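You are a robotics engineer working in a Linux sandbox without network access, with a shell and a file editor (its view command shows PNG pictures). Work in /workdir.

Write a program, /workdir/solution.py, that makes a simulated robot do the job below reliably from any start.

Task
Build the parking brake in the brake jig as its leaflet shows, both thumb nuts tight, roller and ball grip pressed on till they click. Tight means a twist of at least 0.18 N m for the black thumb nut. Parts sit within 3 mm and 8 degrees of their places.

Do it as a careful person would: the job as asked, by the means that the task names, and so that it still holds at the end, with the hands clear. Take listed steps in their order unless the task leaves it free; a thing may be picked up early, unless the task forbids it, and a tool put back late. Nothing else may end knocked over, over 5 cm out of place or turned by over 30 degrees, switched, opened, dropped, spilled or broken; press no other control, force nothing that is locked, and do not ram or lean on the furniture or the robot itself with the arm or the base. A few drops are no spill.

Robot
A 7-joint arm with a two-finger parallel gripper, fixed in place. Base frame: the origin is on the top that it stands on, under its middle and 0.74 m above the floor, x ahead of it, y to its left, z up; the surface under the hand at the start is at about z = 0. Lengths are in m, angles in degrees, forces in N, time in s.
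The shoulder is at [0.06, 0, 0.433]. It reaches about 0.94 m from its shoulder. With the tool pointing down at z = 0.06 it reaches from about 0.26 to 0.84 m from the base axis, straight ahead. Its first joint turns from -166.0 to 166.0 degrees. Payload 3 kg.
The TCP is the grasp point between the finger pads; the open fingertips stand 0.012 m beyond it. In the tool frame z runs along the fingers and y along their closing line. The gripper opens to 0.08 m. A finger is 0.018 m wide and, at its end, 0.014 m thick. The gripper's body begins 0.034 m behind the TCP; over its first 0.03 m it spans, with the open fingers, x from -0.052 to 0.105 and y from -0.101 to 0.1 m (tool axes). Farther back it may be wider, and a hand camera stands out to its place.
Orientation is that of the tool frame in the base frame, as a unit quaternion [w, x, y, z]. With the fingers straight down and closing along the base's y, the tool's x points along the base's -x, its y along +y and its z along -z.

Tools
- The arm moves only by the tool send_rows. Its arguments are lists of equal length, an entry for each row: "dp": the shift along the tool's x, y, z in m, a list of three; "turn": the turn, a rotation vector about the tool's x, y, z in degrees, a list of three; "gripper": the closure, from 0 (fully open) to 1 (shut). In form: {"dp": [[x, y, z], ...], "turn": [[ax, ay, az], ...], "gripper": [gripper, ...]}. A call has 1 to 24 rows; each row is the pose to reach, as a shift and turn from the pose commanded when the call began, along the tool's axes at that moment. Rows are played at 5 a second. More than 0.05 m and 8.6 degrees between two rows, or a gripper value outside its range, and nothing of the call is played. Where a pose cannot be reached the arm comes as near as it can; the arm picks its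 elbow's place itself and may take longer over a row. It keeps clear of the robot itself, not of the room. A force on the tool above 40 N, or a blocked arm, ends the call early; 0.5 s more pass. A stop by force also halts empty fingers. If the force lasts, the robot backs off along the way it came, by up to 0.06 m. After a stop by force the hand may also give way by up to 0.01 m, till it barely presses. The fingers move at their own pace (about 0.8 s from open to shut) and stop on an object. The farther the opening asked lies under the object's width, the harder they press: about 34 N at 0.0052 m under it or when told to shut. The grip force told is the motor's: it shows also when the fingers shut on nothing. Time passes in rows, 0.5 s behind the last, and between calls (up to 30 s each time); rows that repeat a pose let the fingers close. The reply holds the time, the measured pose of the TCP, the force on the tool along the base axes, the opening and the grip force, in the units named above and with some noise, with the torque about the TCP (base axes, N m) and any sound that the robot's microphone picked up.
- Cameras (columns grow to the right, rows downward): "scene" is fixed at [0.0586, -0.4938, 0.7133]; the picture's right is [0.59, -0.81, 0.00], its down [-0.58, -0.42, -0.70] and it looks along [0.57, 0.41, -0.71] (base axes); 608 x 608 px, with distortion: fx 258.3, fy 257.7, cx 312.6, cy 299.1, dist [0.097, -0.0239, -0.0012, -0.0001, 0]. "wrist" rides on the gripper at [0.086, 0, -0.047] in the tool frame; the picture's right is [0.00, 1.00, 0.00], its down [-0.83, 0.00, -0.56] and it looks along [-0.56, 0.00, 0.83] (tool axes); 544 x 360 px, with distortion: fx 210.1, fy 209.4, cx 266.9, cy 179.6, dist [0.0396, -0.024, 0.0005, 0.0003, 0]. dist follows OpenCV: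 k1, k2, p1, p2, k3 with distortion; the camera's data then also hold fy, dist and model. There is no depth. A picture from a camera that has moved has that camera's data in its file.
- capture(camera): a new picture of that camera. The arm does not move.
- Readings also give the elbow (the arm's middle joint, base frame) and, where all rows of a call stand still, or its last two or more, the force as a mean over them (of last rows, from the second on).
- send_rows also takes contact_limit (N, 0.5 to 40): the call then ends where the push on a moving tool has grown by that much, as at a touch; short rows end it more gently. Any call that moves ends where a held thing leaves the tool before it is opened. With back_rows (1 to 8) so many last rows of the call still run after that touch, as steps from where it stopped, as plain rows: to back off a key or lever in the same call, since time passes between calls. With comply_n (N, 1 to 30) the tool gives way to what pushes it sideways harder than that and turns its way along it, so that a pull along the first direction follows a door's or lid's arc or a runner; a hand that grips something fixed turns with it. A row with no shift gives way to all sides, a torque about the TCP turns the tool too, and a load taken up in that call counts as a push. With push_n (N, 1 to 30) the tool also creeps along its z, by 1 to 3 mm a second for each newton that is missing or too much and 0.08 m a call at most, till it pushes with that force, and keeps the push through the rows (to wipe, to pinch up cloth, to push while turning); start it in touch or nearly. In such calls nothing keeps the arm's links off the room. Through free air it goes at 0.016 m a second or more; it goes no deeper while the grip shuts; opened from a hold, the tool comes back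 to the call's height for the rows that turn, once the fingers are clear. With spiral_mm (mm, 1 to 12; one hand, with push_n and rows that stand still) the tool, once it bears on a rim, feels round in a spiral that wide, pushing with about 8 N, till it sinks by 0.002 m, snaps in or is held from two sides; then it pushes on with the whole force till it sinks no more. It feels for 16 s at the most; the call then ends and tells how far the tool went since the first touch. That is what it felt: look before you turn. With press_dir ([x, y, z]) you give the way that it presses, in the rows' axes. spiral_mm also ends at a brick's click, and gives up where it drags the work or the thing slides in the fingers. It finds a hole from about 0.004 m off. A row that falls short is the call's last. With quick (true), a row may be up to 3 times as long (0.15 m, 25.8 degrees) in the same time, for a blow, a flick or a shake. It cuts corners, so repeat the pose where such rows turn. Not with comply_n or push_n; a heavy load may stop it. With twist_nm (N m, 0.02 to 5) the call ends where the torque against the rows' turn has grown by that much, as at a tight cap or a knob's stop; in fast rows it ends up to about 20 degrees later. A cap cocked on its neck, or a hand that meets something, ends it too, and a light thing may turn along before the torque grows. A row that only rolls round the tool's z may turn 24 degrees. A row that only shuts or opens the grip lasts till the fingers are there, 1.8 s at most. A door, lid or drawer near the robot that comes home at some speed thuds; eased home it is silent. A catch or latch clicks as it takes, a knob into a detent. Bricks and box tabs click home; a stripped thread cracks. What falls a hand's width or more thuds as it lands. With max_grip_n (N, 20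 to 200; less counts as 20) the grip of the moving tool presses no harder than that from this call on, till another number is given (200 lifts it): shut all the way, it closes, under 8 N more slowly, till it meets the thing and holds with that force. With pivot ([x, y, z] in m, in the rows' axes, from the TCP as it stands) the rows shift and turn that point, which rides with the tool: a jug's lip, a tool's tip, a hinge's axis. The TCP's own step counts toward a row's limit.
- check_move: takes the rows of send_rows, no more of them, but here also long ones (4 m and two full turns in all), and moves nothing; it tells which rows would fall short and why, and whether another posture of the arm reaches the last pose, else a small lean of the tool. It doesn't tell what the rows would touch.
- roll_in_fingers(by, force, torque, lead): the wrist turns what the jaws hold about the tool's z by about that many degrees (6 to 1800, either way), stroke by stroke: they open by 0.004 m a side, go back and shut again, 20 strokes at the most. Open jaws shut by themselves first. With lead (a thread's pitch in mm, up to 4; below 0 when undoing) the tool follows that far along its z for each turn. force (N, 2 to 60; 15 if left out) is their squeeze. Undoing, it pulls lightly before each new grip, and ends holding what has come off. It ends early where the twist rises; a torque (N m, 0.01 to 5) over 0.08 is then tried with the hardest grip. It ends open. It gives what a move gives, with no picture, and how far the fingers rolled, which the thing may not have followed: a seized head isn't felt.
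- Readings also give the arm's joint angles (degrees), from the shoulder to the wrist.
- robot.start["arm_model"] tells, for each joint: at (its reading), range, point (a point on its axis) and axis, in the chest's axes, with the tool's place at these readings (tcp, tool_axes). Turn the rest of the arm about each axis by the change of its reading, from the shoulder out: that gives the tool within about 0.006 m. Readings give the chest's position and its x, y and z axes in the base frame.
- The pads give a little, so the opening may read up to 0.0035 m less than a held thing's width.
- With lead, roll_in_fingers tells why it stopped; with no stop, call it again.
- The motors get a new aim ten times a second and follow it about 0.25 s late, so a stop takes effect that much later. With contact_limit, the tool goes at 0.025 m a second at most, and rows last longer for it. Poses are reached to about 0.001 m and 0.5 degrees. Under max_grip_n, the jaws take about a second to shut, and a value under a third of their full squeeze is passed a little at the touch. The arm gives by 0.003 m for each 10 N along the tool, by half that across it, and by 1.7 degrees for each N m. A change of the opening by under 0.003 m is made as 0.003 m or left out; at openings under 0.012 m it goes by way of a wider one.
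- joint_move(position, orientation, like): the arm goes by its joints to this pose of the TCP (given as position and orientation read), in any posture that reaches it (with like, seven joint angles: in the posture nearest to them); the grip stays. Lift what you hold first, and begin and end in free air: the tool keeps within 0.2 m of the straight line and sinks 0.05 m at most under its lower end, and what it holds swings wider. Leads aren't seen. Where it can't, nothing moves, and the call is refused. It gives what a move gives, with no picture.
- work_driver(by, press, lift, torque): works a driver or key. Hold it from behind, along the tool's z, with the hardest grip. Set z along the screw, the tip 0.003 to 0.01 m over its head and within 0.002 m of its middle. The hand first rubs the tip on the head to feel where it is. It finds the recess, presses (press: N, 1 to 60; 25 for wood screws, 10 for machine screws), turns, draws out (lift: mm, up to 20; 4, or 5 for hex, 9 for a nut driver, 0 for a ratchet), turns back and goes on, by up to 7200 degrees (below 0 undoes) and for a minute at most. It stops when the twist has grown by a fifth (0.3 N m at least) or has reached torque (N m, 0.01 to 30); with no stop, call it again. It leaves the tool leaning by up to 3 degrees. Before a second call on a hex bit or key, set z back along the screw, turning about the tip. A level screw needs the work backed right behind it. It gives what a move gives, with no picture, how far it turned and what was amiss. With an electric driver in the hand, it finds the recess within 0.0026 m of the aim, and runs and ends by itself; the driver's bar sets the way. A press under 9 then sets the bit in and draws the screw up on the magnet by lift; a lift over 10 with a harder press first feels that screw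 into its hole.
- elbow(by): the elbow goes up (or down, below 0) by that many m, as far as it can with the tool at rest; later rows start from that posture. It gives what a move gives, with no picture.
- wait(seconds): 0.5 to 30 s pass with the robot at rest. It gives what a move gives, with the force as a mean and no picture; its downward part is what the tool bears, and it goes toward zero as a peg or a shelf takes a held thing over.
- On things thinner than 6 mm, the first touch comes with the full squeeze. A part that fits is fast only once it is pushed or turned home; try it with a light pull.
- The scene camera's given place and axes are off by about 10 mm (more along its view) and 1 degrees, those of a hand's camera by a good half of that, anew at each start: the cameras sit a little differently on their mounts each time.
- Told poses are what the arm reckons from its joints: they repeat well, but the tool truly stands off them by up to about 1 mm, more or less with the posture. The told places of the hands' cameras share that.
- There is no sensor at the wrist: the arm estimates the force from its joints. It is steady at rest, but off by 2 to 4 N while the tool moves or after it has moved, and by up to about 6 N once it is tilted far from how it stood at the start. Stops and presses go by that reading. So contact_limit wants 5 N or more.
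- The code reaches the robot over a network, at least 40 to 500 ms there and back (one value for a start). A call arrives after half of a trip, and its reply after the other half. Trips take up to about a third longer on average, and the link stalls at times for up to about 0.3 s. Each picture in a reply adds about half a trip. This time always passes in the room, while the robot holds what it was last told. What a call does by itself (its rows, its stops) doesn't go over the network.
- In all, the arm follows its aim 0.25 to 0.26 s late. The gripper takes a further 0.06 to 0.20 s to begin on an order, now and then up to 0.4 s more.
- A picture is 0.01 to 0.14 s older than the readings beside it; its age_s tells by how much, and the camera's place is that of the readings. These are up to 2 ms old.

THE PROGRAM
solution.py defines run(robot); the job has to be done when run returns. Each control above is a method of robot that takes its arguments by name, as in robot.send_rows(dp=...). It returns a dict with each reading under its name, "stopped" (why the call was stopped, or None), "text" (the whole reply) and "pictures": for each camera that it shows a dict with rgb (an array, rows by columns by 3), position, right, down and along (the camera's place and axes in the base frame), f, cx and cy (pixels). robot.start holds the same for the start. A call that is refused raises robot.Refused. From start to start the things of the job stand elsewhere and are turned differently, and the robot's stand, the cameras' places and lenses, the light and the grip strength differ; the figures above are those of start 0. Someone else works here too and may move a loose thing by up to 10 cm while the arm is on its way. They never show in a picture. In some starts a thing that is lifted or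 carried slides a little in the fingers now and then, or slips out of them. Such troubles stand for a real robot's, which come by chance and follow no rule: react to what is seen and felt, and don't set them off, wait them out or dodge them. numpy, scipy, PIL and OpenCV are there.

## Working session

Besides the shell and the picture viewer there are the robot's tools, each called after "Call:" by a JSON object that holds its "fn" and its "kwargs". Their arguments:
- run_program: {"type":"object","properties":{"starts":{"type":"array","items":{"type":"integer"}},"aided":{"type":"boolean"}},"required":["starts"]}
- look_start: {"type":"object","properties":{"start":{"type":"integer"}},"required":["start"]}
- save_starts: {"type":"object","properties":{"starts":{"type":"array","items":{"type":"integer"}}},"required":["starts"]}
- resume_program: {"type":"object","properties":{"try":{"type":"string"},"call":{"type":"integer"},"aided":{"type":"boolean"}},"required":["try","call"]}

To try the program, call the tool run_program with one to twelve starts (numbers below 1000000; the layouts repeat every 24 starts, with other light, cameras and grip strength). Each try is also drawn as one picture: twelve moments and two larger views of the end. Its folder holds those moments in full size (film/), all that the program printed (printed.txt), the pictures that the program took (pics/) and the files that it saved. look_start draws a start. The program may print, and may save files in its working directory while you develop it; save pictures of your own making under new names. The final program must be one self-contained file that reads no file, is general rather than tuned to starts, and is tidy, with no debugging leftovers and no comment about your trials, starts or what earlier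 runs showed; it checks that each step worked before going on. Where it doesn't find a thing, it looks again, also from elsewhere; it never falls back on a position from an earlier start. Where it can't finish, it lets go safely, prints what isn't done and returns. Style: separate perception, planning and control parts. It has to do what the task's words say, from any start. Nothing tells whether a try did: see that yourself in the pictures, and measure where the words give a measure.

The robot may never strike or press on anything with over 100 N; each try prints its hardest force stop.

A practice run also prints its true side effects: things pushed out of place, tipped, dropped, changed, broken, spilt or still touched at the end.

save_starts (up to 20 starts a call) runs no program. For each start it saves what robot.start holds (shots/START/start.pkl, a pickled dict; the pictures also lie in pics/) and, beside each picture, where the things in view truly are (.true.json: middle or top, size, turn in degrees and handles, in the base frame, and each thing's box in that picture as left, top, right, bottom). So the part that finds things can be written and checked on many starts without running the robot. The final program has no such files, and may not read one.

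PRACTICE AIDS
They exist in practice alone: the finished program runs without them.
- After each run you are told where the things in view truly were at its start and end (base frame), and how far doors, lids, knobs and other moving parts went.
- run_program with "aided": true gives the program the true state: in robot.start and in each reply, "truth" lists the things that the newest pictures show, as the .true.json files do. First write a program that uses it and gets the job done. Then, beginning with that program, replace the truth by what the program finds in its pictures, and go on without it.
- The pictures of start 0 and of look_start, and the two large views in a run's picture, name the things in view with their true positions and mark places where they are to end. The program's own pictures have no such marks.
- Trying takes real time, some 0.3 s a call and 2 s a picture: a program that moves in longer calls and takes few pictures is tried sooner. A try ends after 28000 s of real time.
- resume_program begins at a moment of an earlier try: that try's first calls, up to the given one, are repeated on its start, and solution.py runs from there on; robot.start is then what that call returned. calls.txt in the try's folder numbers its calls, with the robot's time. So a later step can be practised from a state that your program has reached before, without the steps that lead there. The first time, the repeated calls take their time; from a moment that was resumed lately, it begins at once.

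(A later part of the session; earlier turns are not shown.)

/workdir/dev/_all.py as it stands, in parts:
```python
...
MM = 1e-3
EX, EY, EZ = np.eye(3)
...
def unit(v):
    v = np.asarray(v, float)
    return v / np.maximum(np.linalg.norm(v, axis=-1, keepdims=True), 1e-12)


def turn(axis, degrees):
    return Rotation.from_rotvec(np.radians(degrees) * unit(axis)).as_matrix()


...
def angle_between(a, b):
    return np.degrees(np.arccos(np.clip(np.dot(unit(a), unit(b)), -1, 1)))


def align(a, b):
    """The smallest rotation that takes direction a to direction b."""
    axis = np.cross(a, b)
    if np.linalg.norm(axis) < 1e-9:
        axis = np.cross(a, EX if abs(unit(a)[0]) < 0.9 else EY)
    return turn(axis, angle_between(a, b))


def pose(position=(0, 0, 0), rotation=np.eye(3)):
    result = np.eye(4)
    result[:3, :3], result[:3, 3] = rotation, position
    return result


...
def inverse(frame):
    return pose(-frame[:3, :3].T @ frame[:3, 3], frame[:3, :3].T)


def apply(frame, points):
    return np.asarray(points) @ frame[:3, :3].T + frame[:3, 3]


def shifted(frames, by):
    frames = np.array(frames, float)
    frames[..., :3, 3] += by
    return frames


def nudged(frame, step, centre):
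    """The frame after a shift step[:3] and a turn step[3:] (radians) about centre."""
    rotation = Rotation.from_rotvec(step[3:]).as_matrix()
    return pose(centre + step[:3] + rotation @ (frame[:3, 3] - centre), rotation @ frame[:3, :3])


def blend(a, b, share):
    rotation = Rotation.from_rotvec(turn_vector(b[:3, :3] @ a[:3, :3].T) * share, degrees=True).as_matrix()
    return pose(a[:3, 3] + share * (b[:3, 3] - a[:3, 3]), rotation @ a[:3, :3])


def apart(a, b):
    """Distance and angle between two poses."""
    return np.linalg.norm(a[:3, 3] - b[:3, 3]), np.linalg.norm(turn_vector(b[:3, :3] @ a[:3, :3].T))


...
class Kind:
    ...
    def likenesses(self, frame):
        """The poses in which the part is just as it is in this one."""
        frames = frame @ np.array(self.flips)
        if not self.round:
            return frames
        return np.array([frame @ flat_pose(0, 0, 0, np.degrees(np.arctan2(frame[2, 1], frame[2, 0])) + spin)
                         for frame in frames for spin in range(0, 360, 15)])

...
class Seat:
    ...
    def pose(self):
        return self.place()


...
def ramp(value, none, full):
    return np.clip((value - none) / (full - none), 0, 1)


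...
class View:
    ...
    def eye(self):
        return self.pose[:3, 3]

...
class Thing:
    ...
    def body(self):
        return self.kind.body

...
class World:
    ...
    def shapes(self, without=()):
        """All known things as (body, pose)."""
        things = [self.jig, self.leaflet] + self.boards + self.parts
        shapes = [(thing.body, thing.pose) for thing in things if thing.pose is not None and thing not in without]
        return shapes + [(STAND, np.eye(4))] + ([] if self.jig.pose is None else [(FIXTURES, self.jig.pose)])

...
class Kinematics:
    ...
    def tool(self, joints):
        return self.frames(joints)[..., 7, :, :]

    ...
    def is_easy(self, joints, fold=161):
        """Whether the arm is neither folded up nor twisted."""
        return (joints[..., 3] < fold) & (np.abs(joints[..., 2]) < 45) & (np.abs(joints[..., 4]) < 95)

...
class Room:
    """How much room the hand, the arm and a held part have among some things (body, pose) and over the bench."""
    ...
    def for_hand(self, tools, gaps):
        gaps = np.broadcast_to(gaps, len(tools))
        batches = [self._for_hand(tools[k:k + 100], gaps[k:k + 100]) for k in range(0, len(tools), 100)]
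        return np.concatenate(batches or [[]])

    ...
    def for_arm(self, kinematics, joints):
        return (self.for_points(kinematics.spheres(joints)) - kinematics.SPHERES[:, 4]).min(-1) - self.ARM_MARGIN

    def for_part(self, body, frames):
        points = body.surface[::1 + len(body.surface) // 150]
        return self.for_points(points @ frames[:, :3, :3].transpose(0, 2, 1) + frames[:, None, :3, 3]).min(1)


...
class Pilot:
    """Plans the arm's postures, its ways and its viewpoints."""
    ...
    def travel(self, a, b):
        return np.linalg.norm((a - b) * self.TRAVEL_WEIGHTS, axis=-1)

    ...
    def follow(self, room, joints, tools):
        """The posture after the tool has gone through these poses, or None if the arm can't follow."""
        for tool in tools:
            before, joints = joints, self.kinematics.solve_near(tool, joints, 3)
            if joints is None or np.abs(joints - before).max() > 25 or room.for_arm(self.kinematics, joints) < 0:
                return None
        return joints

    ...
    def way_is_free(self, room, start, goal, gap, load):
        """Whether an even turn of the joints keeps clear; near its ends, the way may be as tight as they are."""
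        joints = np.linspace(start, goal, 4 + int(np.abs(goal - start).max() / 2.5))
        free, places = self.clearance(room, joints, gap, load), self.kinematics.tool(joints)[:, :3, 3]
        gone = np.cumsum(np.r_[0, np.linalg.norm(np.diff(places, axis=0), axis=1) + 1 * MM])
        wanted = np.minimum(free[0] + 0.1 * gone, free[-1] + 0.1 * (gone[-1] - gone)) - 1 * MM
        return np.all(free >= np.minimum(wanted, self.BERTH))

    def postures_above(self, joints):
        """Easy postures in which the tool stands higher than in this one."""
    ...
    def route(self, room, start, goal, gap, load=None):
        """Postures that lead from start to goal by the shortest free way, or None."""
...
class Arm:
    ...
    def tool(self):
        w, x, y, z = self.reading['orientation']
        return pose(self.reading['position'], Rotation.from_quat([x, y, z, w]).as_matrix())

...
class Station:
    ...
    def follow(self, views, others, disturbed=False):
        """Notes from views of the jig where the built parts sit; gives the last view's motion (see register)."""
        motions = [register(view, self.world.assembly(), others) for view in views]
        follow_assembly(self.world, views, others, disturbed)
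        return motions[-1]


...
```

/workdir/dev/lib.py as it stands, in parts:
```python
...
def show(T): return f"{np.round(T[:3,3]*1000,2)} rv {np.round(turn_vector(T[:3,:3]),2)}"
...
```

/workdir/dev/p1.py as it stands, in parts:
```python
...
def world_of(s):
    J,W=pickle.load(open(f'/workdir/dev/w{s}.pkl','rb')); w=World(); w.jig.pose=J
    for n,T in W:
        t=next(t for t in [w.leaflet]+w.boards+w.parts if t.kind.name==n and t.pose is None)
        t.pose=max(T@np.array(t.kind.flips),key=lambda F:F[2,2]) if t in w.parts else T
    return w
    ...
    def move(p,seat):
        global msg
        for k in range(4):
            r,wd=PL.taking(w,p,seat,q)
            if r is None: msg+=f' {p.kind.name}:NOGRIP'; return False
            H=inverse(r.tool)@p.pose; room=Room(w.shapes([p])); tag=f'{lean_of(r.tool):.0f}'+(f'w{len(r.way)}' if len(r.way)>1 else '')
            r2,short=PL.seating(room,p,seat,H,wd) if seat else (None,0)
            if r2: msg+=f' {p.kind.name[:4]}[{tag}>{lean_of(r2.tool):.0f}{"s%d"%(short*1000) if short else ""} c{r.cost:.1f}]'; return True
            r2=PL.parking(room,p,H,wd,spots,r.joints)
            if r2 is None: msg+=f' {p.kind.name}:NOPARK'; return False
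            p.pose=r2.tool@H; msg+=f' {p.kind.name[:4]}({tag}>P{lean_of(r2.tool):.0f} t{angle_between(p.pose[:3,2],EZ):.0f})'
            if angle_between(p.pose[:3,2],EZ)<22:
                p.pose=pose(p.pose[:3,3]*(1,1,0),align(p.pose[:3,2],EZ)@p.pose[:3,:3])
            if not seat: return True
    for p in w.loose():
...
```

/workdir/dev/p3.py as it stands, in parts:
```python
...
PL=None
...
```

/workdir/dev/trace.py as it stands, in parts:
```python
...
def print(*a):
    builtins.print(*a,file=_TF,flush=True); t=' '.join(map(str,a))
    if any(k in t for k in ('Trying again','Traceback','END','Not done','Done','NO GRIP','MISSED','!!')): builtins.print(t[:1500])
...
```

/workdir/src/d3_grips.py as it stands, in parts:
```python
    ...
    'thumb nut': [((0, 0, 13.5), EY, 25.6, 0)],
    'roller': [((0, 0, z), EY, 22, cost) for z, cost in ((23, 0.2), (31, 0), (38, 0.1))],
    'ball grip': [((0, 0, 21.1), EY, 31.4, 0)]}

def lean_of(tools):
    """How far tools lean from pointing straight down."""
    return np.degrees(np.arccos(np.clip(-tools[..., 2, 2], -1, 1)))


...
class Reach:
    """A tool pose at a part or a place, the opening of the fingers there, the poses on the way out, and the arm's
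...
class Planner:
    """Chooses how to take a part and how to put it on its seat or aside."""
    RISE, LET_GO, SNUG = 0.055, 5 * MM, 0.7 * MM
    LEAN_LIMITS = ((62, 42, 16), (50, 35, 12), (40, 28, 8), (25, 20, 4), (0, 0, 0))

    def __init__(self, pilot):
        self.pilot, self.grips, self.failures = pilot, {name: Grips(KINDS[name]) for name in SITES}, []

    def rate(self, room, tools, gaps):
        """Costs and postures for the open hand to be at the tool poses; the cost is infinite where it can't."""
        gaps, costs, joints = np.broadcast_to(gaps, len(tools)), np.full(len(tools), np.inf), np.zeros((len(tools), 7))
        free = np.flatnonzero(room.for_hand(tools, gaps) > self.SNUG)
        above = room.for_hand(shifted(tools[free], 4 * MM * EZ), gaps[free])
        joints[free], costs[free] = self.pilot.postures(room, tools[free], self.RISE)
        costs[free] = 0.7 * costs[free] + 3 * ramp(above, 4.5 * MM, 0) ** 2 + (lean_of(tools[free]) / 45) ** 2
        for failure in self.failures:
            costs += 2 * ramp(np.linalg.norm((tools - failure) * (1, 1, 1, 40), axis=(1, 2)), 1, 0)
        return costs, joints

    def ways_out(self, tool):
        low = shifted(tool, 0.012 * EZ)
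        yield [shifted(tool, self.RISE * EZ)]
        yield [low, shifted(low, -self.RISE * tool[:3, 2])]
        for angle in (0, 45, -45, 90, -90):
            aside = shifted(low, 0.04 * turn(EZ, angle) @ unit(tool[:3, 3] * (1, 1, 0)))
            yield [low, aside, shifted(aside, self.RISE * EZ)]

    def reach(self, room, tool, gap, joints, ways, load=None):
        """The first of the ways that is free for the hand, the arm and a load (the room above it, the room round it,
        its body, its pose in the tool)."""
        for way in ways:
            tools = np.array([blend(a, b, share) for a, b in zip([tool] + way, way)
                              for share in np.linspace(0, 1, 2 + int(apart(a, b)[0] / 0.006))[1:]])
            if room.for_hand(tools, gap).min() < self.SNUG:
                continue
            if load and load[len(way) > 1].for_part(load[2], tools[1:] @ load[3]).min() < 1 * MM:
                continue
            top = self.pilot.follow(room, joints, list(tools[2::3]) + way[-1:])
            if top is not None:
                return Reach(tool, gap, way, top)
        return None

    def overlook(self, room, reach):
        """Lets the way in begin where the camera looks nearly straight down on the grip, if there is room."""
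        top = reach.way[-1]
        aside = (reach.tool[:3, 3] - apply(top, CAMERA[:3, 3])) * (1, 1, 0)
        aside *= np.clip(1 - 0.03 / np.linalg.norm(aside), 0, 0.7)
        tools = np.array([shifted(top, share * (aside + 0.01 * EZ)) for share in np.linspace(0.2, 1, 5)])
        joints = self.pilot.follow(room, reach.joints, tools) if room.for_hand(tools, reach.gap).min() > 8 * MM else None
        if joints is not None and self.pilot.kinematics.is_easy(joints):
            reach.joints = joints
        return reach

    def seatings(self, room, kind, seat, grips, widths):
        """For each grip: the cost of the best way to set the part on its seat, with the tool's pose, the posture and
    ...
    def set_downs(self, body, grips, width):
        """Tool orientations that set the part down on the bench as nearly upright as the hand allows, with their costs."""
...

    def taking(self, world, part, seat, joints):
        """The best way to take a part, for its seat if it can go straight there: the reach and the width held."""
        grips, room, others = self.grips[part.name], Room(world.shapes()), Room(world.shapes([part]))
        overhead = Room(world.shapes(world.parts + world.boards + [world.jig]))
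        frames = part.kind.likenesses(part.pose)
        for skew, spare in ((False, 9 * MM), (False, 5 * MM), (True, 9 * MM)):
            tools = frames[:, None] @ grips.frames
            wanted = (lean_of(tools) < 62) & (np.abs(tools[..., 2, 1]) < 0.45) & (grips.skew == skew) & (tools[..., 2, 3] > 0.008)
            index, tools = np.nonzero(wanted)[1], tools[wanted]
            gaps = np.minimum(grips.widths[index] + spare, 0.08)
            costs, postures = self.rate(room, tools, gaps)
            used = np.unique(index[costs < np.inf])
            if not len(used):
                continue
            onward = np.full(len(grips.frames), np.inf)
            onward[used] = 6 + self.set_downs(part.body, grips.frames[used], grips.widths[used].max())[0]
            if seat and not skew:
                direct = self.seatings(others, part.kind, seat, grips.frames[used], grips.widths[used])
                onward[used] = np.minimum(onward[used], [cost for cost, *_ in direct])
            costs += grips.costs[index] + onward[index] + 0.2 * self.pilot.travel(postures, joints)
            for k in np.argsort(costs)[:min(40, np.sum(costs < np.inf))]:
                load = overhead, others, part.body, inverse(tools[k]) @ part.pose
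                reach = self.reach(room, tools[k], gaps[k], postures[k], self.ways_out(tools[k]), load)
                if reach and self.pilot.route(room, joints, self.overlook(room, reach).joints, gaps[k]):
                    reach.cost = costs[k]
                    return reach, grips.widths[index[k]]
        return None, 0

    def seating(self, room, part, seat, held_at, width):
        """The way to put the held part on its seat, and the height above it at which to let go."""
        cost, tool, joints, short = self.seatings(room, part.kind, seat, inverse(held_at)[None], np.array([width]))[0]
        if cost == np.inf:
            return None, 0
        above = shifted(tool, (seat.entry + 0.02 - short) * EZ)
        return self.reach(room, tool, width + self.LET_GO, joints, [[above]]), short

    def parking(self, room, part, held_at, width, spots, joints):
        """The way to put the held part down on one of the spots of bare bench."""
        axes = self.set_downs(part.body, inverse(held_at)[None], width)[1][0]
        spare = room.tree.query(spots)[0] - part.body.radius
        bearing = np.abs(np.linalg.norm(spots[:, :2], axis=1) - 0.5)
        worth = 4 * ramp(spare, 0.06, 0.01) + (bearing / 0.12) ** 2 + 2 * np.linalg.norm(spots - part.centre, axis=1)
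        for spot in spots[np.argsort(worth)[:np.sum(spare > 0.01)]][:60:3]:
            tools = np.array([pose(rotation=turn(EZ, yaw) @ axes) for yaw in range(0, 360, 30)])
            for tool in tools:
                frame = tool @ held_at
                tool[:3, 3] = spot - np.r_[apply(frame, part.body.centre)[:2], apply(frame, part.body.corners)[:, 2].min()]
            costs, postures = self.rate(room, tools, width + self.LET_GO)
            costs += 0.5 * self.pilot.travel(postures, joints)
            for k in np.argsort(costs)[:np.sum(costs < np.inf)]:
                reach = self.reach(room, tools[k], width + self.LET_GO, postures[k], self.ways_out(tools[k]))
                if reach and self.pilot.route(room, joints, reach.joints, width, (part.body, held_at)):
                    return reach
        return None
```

```bash
cd /workdir && cp -r src /tmp/src_ctx7a && python3 - <<'EOF'
p='src/d3_grips.py'; s=open(p).read()
s=s.replace("""    'roller': [((0, 0, z), EY, 22, cost) for z, cost in ((23, 0.2), (31, 0), (38, 0.1))],
    'ball grip': [((0, 0, 21.1), EY, 31.4, 0)]}""","""    'roller': [((0, 0, z), EY, 22, cost) for z, cost in ((23, 0.2), (31, 0), (38, 0.1))] + [((0, 0, 22.75), EZ, 45.5, 1)],
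    'ball grip': [((0, 0, 21.1), turn(EX, slant) @ EY, 31.4, abs(slant) / 20) for slant in (0, -17, 17, -34, 34)]
    + [((0, 0, 18.4), EZ, 36.8, 2)]}""")
a=s.index('    def ways_out('); b=s.index('    def overlook(')
s=s[:a]+'''    def ways_out(self, tool):
        low, high = shifted(tool, 0.012 * EZ), shifted(tool, self.RISE * EZ)
        steps = [0.04 * turn(EZ, angle) @ unit(tool[:3, 3] * (1, 1, 0)) for angle in (0, 45, -45, 90, -90, 135, -135, 180)]
        return ([[high], [low, shifted(low, -self.RISE * tool[:3, 2])]] + [[high, shifted(high, step)] for step in steps]
                + [[low, shifted(low, step), shifted(high, step)] for step in steps]
                + [[low, shifted(high, 1.8 * step + 0.03 * EZ)] for step in steps])

    def reach(self, room, tool, gap, joints, ways, load=None):
        """The first of the ways that ends in the open and is free for the hand, the arm and a load (the room above
        it, the room round it, its body, its pose in the tool)."""
        for way, roomy in zip(ways, room.for_hand(np.array([way[-1] for way in ways]), gap) > self.OPEN):
            if not roomy:
                continue
            legs = [np.array([blend(a, b, share) for share in np.linspace(0, 1, 2 + int(apart(a, b)[0] / 0.006))[1:]])
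                    for a, b in zip([tool] + way, way)]
            tools = np.concatenate(legs)
            if room.for_hand(tools, gap).min() < self.SNUG or load and any(
                    load[leg is not legs[0]].for_part(load[2], leg[1:] @ load[3]).min() < 1 * MM for leg in legs):
                continue
            top = self.pilot.follow(room, joints, list(tools[2::3]) + way[-1:])
            if top is not None and (len(ways) == 1 or room.for_arm(self.pilot.kinematics, top) > self.OPEN):
                return Reach(tool, gap, way, top)
        return None

'''+s[b:]
s=s.replace("RISE, LET_GO, SNUG = 0.055, 5 * MM, 0.7 * MM","RISE, LET_GO, SNUG, OPEN = 0.055, 5 * MM, 0.7 * MM, 9 * MM")
s=s.replace("room.for_hand(tools, reach.gap).min() > 8 * MM else None","room.for_hand(tools, reach.gap).min() > 0.015 else None")
s=s.replace("""        if joints is not None and self.pilot.kinematics.is_easy(joints):
            reach.joints""","""        if joints is not None and self.pilot.kinematics.is_easy(joints) and room.for_arm(self.pilot.kinematics, joints) > 0.015:
            reach.joints""")
s=s.replace("""+ (lean_of(tools[free]) / 45) ** 2
""","""+ (lean_of(tools[free]) / 45) ** 2
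        costs += 8 * ~self.pilot.kinematics.is_easy(joints, 180)
""")
a=s.index('    def taking('); b=s.index('    def seating(')
s=s[:a]+'''    def candidates(self, room, part, spare, skew):
        """Tool poses that hold a part, with their widths and costs. Skew ones are also varied at random."""
        grips = self.grips[part.name]
        tools = part.kind.likenesses(part.pose)[:, None] @ grips.frames
        wanted = (lean_of(tools) < 62) & (np.abs(tools[..., 2, 1]) < 0.45) & (tools[..., 2, 3] > 0.008) & (skew | ~grips.skew)
        index, tools = np.nonzero(wanted)[1], tools[wanted]
        costs = grips.costs[index]
        if skew:
            parents = np.resize(np.argsort(-room.for_hand(tools, grips.widths[index] + spare))[:200], 4000)
            shares = np.random.default_rng(1).uniform(-1, 1, (len(parents), 6))
            changes = np.array([nudged(np.eye(4), share * self.LEEWAY, np.zeros(3)) for share in shares])
            tools, index = np.concatenate([tools, tools[parents] @ changes]), np.r_[index, index[parents]]
            costs = np.r_[costs, costs[parents] + np.sum(shares ** 2, 1) / 2]
        return tools, grips.widths[index], costs

    def taking(self, world, part, seat, joints):
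        """The best way to take a part, for its seat if it can go straight there: the reach and the width held."""
        room, others = Room(world.shapes()), Room(world.shapes([part]))
        overhead = Room(world.shapes(world.parts + world.boards + [world.jig]))
        for spare, skew in ((9 * MM, False), (5 * MM, False), (7 * MM, True)):
            tools, widths, costs = self.candidates(room, part, spare, skew)
            gaps = np.minimum(widths + spare, 0.08)
            here, postures = self.rate(room, tools, gaps)
            costs += here + 0.2 * self.pilot.travel(postures, joints)
            order = np.argsort(costs)[:np.sum(costs < np.inf)]
            if not len(order):
                continue
            costs[order] += self.onward(others, part, None if skew else seat, tools[order], widths[order])
            for k in order[np.argsort(costs[order])[:40]]:
                load = overhead, others, part.body, inverse(tools[k]) @ part.pose
                reach = self.reach(room, tools[k], gaps[k], postures[k], self.ways_out(tools[k]), load)
                if reach and self.pilot.route(room, joints, self.overlook(room, reach).joints, gaps[k]):
                    reach.cost = costs[k]
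                    return reach, widths[k]
        return None, 0

    def onward(self, room, part, seat, tools, widths):
        """The costs of getting on from these grips: straight to the seat if there is one, or else by the bench."""
        frames = part.kind.likenesses(part.pose)
        grips = np.linalg.inv(frames)[:, None] @ tools
        traits = np.round(grips[..., :3, :].reshape(len(frames), len(tools), -1) @ np.arange(1, 13) ** 0.5, 5)
        _, first, same = np.unique(traits.min(0), return_index=True, return_inverse=True)
        grips = grips[traits.argmin(0)[first], first]
        aside = [self.set_downs(part.body, grips @ flip, widths.max())[0] for flip in [np.eye(4)]]
        costs = 6 + np.min([self.set_downs(part.body, flip @ grips, widths.max())[0] for flip in part.kind.flips], axis=0)
        if seat:
            costs = np.minimum(costs, [cost for cost, *_ in self.seatings(room, part.kind, seat, grips, widths[first])])
        return costs[same]

'''.replace("        aside = [self.set_downs(part.body, grips @ flip, widths.max())[0] for flip in [np.eye(4)]]\n","")+s[b:]
s=s.replace("    LEAN_LIMITS =","    LEEWAY = np.array([4 * MM, 0, 1.5 * MM, 0.14, 0.1, 0.2])\n    LEAN_LIMITS =")
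open(p,'w').write(s)
EOF
sed -n '/def seatings/,/def set_downs/p' src/d3_grips.py
```

```text
    def seatings(self, room, kind, seat, grips, widths):
        """For each grip: the cost of the best way to set the part on its seat, with the tool's pose, the posture and
        the height above the seat at which the hand has to let go."""
        tools = kind.likenesses(seat.pose)[::2 if kind.round else 1, None] @ grips
        best = [(np.inf, None, None, 0)] * len(grips)
        for short in (0, 2 * MM, 4 * MM):
            wanted = (lean_of(tools) <= seat.lean) & [cost > 600 * short + 0.5 for cost, *_ in best]
            index, chosen = np.nonzero(wanted)[1], shifted(tools[wanted], short * EZ)
            costs, joints = self.rate(room, chosen, widths[index] + self.LET_GO)
            costs += 600 * short + (lean_of(chosen) / 15) ** 2 + seat.wrist_cost * ((joints[:, 6] + 45) / 90) ** 2
            for k, *option in zip(index, costs, chosen, joints):
                best[k] = min(best[k], (*option, short), key=lambda entry: entry[0])
        return best

    def set_downs(self, body, grips, width):
```

```bash
cd /workdir && python3 - <<'EOF'
p='src/d3_grips.py'; s=open(p).read()
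a=s.index('    def candidates('); b=s.index('    def seating(')
s=s[:a]+'''    def candidates(self, room, part, spare, skew):
        """Tool poses that hold a part, the same in the part's frame, and the grips they stem from with their costs.
        Where skew ones will do, the roomiest are also varied at random."""
        grips = self.grips[part.name]
        tools = part.kind.likenesses(part.pose)[:, None] @ grips.frames
        wanted = (lean_of(tools) < 62) & (np.abs(tools[..., 2, 1]) < 0.45) & (tools[..., 2, 3] > 0.008) & (skew | ~grips.skew)
        index, tools = np.nonzero(wanted)[1], tools[wanted]
        frames, costs = grips.frames[index], grips.costs[index]
        if skew and len(tools):
            parents = np.resize(np.argsort(-room.for_hand(tools, grips.widths[index] + spare))[:200], 4000)
            shares = np.random.default_rng(1).uniform(-1, 1, (len(parents), 6))
            changes = np.array([nudged(np.eye(4), share * self.LEEWAY, np.zeros(3)) for share in shares])
            tools, frames = (np.concatenate([poses, poses[parents] @ changes]) for poses in (tools, frames))
            index, costs = np.r_[index, index[parents]], np.r_[costs, costs[parents] + np.sum(shares ** 2, 1) / 2]
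        return tools, frames, index, costs

    def taking(self, world, part, seat, joints):
        """The best way to take a part, for its seat if it can go straight there: the reach and the width held."""
        grips, room, others = self.grips[part.name], Room(world.shapes()), Room(world.shapes([part]))
        overhead = Room(world.shapes(world.parts + world.boards + [world.jig]))
        for spare, skew in ((9 * MM, False), (5 * MM, False), (7 * MM, True)):
            tools, frames, index, costs = self.candidates(room, part, spare, skew)
            widths = grips.widths[index]
            gaps = np.minimum(widths + spare, 0.08)
            here, postures = self.rate(room, tools, gaps)
            free = np.flatnonzero(here < np.inf)
            if not len(free):
                continue
            onward = 6 + self.set_downs(part.body, frames[free], widths[free].max())[0]
            if seat and not skew:
                used, same = np.unique(index[free], return_inverse=True)
                direct = self.seatings(others, part.kind, seat, grips.frames[used], grips.widths[used])
                onward = np.minimum(onward, np.array([cost for cost, *_ in direct])[same])
            costs[free] += here[free] + onward + 0.2 * self.pilot.travel(postures[free], joints)
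            for k in free[np.argsort(costs[free])[:40]]:
                load = overhead, others, part.body, inverse(tools[k]) @ part.pose
                reach = self.reach(room, tools[k], gaps[k], postures[k], self.ways_out(tools[k]), load)
                if reach and self.pilot.route(room, joints, self.overlook(room, reach).joints, gaps[k]):
                    reach.cost = costs[k]
                    return reach, widths[k]
        return None, 0

'''+s[b:]
a=s.index('    def parking(')
s=s[:a]+'''    def parking(self, room, part, held_at, width, spots, joints):
        """The way to put the held part down on one of the spots of bare bench. One that won't stand upright there
        points to where there is room for the hand to lean."""
        axes = min((self.set_downs(part.body, flip @ inverse(held_at)[None], width) for flip in part.kind.flips),
                   key=lambda option: option[0][0])[1][0]
        spare = room.tree.query(spots)[0] - part.body.radius
        bearing = np.abs(np.linalg.norm(spots[:, :2], axis=1) - 0.5)
        worth = 5 * ramp(spare, 0.13, 0.01) + (bearing / 0.12) ** 2 + 2 * np.linalg.norm(spots - part.centre, axis=1)
        for spot in spots[np.argsort(worth)[:np.sum(spare > 0.01)]][:60:3]:
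            tools = np.array([pose(rotation=turn(EZ, yaw) @ axes) for yaw in range(0, 360, 30)])
            for tool in tools:
                frame = tool @ held_at
                tool[:3, 3] = spot - np.r_[apply(frame, part.body.centre)[:2], apply(frame, part.body.corners)[:, 2].min()]
            costs, postures = self.rate(room, tools, width + self.LET_GO)
            pointing = (tools @ held_at)[:, :3, 2] * (1, 1, 0)
            crowding = ramp(room.tree.query(spot + 0.1 * unit(pointing))[0], 0.12, 0.03) + ramp(unit(pointing) @ unit(spot), 0.3, -1)
            costs += 0.5 * self.pilot.travel(postures, joints) + 4 * crowding * (np.linalg.norm(pointing, axis=1) > 0.3)
            for k in np.argsort(costs)[:np.sum(costs < np.inf)]:
                reach = self.reach(room, tools[k], width + self.LET_GO, postures[k], self.ways_out(tools[k]))
                if reach and self.pilot.route(room, joints, reach.joints, width, (part.body, held_at)):
                    return reach
        return None
'''
open(p,'w').write(s)
p='dev/p1.py'; s=open(p).read()
s=s.replace("r2=PL.parking(room,p,H,wd,spots,r.joints)","r2=PL.parking(room,p,H,wd,spots,pilot.follow(room,r.joints,[blend(pilot.kinematics.tool(r.joints),r.way[-1],x) for x in (.3,.6,1)]))")
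s=s.replace("            if not seat: return True","""            elif p.kind.round:
                c=p.centre; d=unit(p.pose[:3,2]*(1,1,0)); t=82 if 'ball' in p.name else 90; R=align(p.pose[:3,2],d*np.sin(np.radians(t))+EZ*np.cos(np.radians(t)))@p.pose[:3,:3]; p.pose=pose(c-R@p.body.centre,R); p.pose[2,3]-=apply(p.pose,p.body.corners)[:,2].min()
            if not seat: return True""")
s=s.replace("if angle_between(p.pose[:3,2],EZ)<22:","p.pose=max(p.pose@np.array(p.kind.flips),key=lambda F:F[2,2])\n            if angle_between(p.pose[:3,2],EZ)<(12 if 'roller' in p.name else 22 if p.kind.round else 45):")
s=s.replace("tag=f'{lean_of(r.tool):.0f}'+","tag=('' if pilot.kinematics.is_easy(r.joints,180) else 'TW')+f'{lean_of(r.tool):.0f}'+")
s=s.replace("r,wd=PL.taking(w,p,seat,q)","r,wd=PL.taking(w,p,seat if not p.kind.round or angle_between(p.pose[:3,2],EZ)<.5 else None,q)")
s=s.replace("if seat else (None,0)","if seat and (not p.kind.round or angle_between(p.pose[:3,2],EZ)<.5) else (None,0)")
open(p,'w').write(s)
EOF
cd dev; OMP_NUM_THREADS=1 python3 p3.py 26:shoe 26:thumb 28:cover 28:roller 34:ball 35:ball 38:bush > o3.txt 2>&1 &
cd /workdir/dev; OMP_NUM_THREADS=1 python3 p3.py 39:cover 40:roller 43:ball 44:thumb 47:mount 30:lever; wait; cat o3.txt
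```

```text
39 cover at [234.04  14.3   20.97] r 0.23 jig [265.73 -50.27  21.05] tilt 4 {} NO 11.8 None
40 roller at [ 356.45 -191.41   13.09] r 0.4 jig [371.39  71.39  15.13] tilt 91 {('follow', True): 240, ('reach', True): 120, ('route', False): 120} NO 37.2 None
   goal [ 13.  34. -34. 151. 146.  31.  41.] free [30.   23.79]
43 ball grip at [684.69 397.12  19.07] r 0.79 jig [212.71 164.18  20.01] tilt 83 {('follow', True): 1, ('reach', True): 1, ('route', True): 1} OK 1.7 (np.float64(21.0), array([ 42.,  58., -10.,  90.,  -3.,  13.,  50.]))
44 thumb nut at [ 197.35 -380.92   10.14] r 0.43 jig [359.33 124.64  12.08] tilt 0 {('follow', True): 66, ('reach', True): 33, ('route', False): 32, ('route', True): 1} OK 12.6 (np.float64(22.0), array([-102.,   34.,   11.,  158.,  -37.,  -25., -196.]))
   goal [-42.  30. -25. 148. 139.  33.  24.] free [30.   24.51]
44 thumb nut at [ 147.58 -304.37   10.  ] r 0.34 jig [340.34  35.33  11.66] tilt 0 {('follow', True): 1, ('reach', True): 1, ('route', True): 1} OK 1.2 (np.float64(0.0), array([-74.,  27.,  -1., 163.,  -2., -10.,  -2.]))
47 mount at [ 57.1  307.18  33.22] r 0.31 jig [-364.11   18.92   32.04] tilt 15 {('follow', True): 11, ('reach', True): 9, ('route', False): 8, ('reach', False): 11, ('follow', False): 1, ('route', True): 1} OK 11.0 (np.float64(5.0), array([  76.,   17.,   -1.,  169.,  -13.,  -11., -181.]))
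   goal [  61.   24.   25.  155. -122.   26.  -65.] free [30.   25.41]
30 lever at [111.01 358.65  29.2 ] r 0.38 jig [-308.75   72.83   27.68] tilt 16 {('follow', True): 15, ('reach', True): 13, ('route', False): 12, ('follow', False): 42, ('reach', False): 3, ('route', True): 1} OK 3.2 (np.float64(15.0), array([ 38.,  29.,  32., 151.,  -2.,   2.,  83.]))
   goal [ 92.  25. -10. 151. -41.  16.  50.] free [30.   20.56]
26 shoe arm at [368.21 215.87  41.34] r 0.43 jig [-312.35  129.09   41.21] tilt 17 {('follow', True): 39, ('reach', True): 33, ('route', False): 32, ('route', True): 1} OK 6.6 (np.float64(33.0), array([-22.,  38.,  39., 143.,   2.,  28.,  47.]))
   goal [   1.   25.   24.  151.    3.   13. -127.] free [30.   15.27]
26 thumb nut at [488.16 -37.89  21.09] r 0.49 jig [-48.48  33.37  21.07] tilt 0 {('follow', True): 2, ('reach', True): 1, ('route', True): 1} OK 1.3 (np.float64(0.0), array([-11.,  29.,   0., 142.,  -0.,   9.,  58.]))
26 thumb nut at [ 790.  -114.     7.8] r 0.8 jig [219.46 191.88   8.16] tilt 0 {('reach', False): 4, ('follow', True): 2, ('reach', True): 1, ('route', True): 1} OK 3.1 (np.float64(41.0), array([ -19.,   59.,    8.,  106.,  -12.,  -25., -176.]))
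28 cover at [ 212.25 -176.82   20.97] r 0.28 jig [255.22  -9.75  21.27] tilt 4 {('follow', True): 1, ('reach', True): 1, ('route', True): 1} OK 14.0 (np.float64(44.0), array([ 45.,  46., -42., 168.,  13.,  11., -49.]))
28 roller at [ 388.52 -277.54   14.15] r 0.48 jig [201.95 186.16  14.54] tilt 93 {('follow', True): 2, ('reach', True): 1, ('route', True): 1} OK 9.1 (np.float64(41.0), array([  33.,   59.,  -45.,  150.,   13.,  -13., -110.]))
34 ball grip at [ 188.95 -343.49   18.11] r 0.39 jig [338.85  91.19  19.64] tilt 79 {('follow', True): 43, ('reach', True): 43, ('route', False): 42, ('reach', False): 40, ('route', True): 1} OK 29.1 (np.float64(15.0), array([-109.,   32.,   23.,  159.,  -17.,  -11.,  -17.]))
   goal [-105.   33.   22.  158.  -15.  -12.  -16.] free [30.   24.21]
35 ball grip at [620.82 363.52  20.83] r 0.72 jig [199.53 181.03  22.2 ] tilt 124 {('follow', True): 1, ('reach', True): 1, ('route', True): 1} OK 1.3 (np.float64(31.0), array([ 60.,  52., -23., 117.,   9., -11.,  82.]))
38 bush at [508. 407.   7.] r 0.65 jig [ 87.14 122.14   7.48] tilt 0 {('follow', True): 2, ('reach', True): 1, ('route', True): 1} OK 1.5 (np.float64(0.0), array([39., 51.,  1., 97., -2., 32., 20.]))
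38 bush at [ 31. 319.   7.] r 0.32 jig [-389.87   34.24    5.93] tilt 0 {('follow', True): 45, ('reach', True): 39, ('route', False): 39, ('follow', False): 2, ('reach', False): 1} NO 10.2 None
   goal [ 69.  28.  19. 159.  -0.   4.  64.] free [30.   10.96]
```

```bash
cd /workdir/dev && cat > p5.py <<'EOF'
from p1 import *
for s,goal in ((34,[-105,33,22,158,-15,-12,-16]),(38,[69,28,19,159,0,4,64]),(26,[1,25,24,151,3,13,-127]),(40,[13,34,-34,151,146,31,41]),(30,[92,25,-10,151,-41,16,50])):
    w=world_of(s); st=pickle.load(open(f'/workdir/shots/{s%24}/start.pkl','rb')); P=Pilot(st); q=np.array(st['joint angles']); room=Room(w.shapes()); goal=np.array(goal,float); K=P.kinematics
    print(s,'goal',show(K.tool(goal)),'hand',room.for_hand(K.tool(goal[None]),.04)*1000,'arm',room.for_arm(K,goal)*1000)
    for a in P.postures_above(goal):
        L=np.linspace(goal,a,12); print('  ',a.round(),(K.tool(a)[:3,3]*1000).round(),P.way_is_free(room,goal,a,.04,None),P.way_is_free(room,q,a,.04,None),'hand',(room.for_hand(K.tool(L),.04)*1000).round(),'arm',(room.for_arm(K,L)*1000).round().min())
EOF
OMP_NUM_THREADS=1 python3 p5.py
```

```text
34 goal [ 189.55 -341.32   81.76] rv [ 77.57 146.54   8.14] hand [24.23] arm 52.85142322923276
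   [-113.   27.   33.  155.  -13.   -2.  -15.] [ 204. -379.  122.] False False hand [24. 27. 28. 23. 19. 17. 13.  9.  7.  7.  9.  7.] arm 53.0
   [-120.   22.   44.  149.   -5.   10.  -19.] [ 222. -425.  172.] False True hand [24. 26. 18. 10.  3.  3.  7. 13. 20. 27. 30. 30.] arm 53.0
   [-113.   10.   41.  141.   16.   26.  -31.] [ 238. -467.  252.] False True hand [24. 23. 11.  7. 12. 24. 30. 30. 30. 30. 30. 30.] arm 53.0
   [-105.   25.   22.  158.  -15.  -12.  -16.] [ 178. -386.  126.] False False hand [24. 30. 30. 26. 25. 22. 20. 17. 15. 14. 14. 17.] arm 53.0
   [-69.   5.   0. 145.   0.  30. -16.] [ 224. -431.  242.] False True hand [24. 30. 26. 20. 15. 15. 30. 30. 30. 30. 30. 30.] arm 53.0
   [-69. -20.   0. 140.   0.  60. -16.] [ 213. -403.  430.] False True hand [24. 28. 20. 25. 30. 30. 30. 30. 30. 30. 30. 30.] arm 53.0
38 goal [ 26.71 314.71  73.31] rv [  33.14 -165.42   10.44] hand [11.18] arm 27.050898640204853
   [ 66.  21.  24. 155.   4.  15.  63.] [ 23. 354. 113.] True False hand [ 11.  14.  11.   7.   3.  -0.  -4.  -8. -11. -15. -18. -18.] arm 24.0
   [ 67.  15.  25. 149.   7.  27.  62.] [ 17. 404. 163.] False True hand [ 11.   9.   0.  -9. -18. -18. -18. -22. -32. -30. -27. -24.] arm -1.0
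   [ 71.  12.  22. 134.   8.  44.  65.] [  9. 484. 243.] False True hand [ 11.  -0. -19. -16. -19. -30. -28. -24. -16. -16.  -3.  15.] arm -7.0
   [ 69.  20.  19. 159.   0.   4.  64.] [ 44. 359. 116.] True False hand [ 11.  14.  12.   9.   6.   3.   0.  -3.  -5.  -8. -10. -13.] arm 27.0
   [ 96.   5.   0. 145.   0.  30.  64.] [ 11. 459. 242.] False True hand [ 11.   5.  -9. -19. -16. -30. -28. -21.  -8. -16.  -4.  17.] arm 1.0
   [ 96. -20.   0. 140.   0.  60.  64.] [ 15. 429. 431.] False True hand [ 11.  -3. -19. -29. -17.   3.  11.  30.  30.  30.  30.  30.] arm 7.0
26 goal [391.46 200.18 105.97] rv [-168.39   48.89   18.66] hand [9.51] arm 15.499185516463225
   [   1.   20.   26.  146.    5.   22. -127.] [426. 221. 146.] False False hand [10. 12. 13. 14. 10.  7.  3.  1.  2.  3.  4.  4.] arm 15.0
   [   1.   18.   27.  138.    6.   33. -126.] [468. 247. 196.] False False hand [10. 14.  8.  2.  5.  7.  9.  9. 12. 16. 15. 14.] arm 15.0
   [   1.    9.   28.  132.    9.   46. -126.] [488. 259. 276.] False True hand [10. 13.  3.  9. 10. 16. 22. 21. 22. 23. 26. 30.] arm 15.0
   [   1.   17.   24.  151.    3.   13. -127.] [434. 201. 156.] False False hand [10. 13. 15. 18. 16. 13. 11. 10.  9. 11. 14. 16.] arm 15.0
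   [  31.    5.    0.  145.    0.   30. -127.] [455. 238. 242.] False True hand [10. 13. 16. 10.  6.  5.  6. 17. 30. 30. 30. 30.] arm 15.0
   [  31.  -20.    0.  140.    0.   60. -127.] [429. 223. 430.] False True hand [10. 16. 10. 14. 30. 30. 30. 30. 30. 30. 30. 30.] arm 15.0
40 goal [ 351.37 -188.49   74.39] rv [170.82 -28.83  38.32] hand [23.36] arm 74.04085121606369
   [ 13.  26. -34. 151. 146.  31.  41.] [ 398. -178.  111.] True False hand [23. 26. 28. 29. 26. 27. 24. 21. 16. 10.  8.  8.] arm 56.0
   [-33.   5.   0. 145.   0.  30.  41.] [ 447. -250.  242.] False True hand [23. 24. 29. 19.  5.  4. 18. 30. 30. 30. 30. 30.] arm 51.0
   [-33. -20.   0. 140.   0.  60.  41.] [ 422. -234.  430.] False True hand [23. 19. -3. 25. 30. 30. 30. 30. 30. 30. 30. 30.] arm 51.0
30 goal [111.23 351.98  87.56] rv [-103.3   139.01  -24.  ] hand [28.31] arm 17.766383829141382
   [ 88.  20.  -5. 148. -32.  25.  41.] [117. 392. 128.] True False hand [ 28.  24.  21.  17.  13.   9.   6.   2.  -1.  -5.  -8. -11.] arm -10.0
   [ 80.  16.   4. 140. -28.  35.  35.] [124. 441. 178.] False False hand [ 28.  19.  10.   1.  -8. -16. -16. -21. -28. -29. -28. -20.] arm -15.0
   [ 44.  16.  42. 130. -32.  52.  35.] [132. 495. 258.] False True hand [ 28.  14.  -1. -16. -20. -30. -28. -20. -12.  -4.   2.  21.] arm -16.0
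   [ 92.  17. -10. 151. -41.  16.  50.] [110. 397. 140.] True False hand [28. 25. 21. 17. 13. 12.  9.  6.  3. -0. -2. -4.] arm 3.0
   [ 82.   5.   0. 145.   0.  30.  50.] [126. 456. 242.] False True hand [ 28.  10.  -7. -14. -22. -29. -26. -14.  -5.   3.   5.  17.] arm -3.0
   [ 82. -20.   0. 140.   0.  60.  50.] [122. 427. 431.] False True hand [ 28.   2. -14. -25.  -5.  15.  28.  30.  30.  30.  30.  30.] arm 1.0
```

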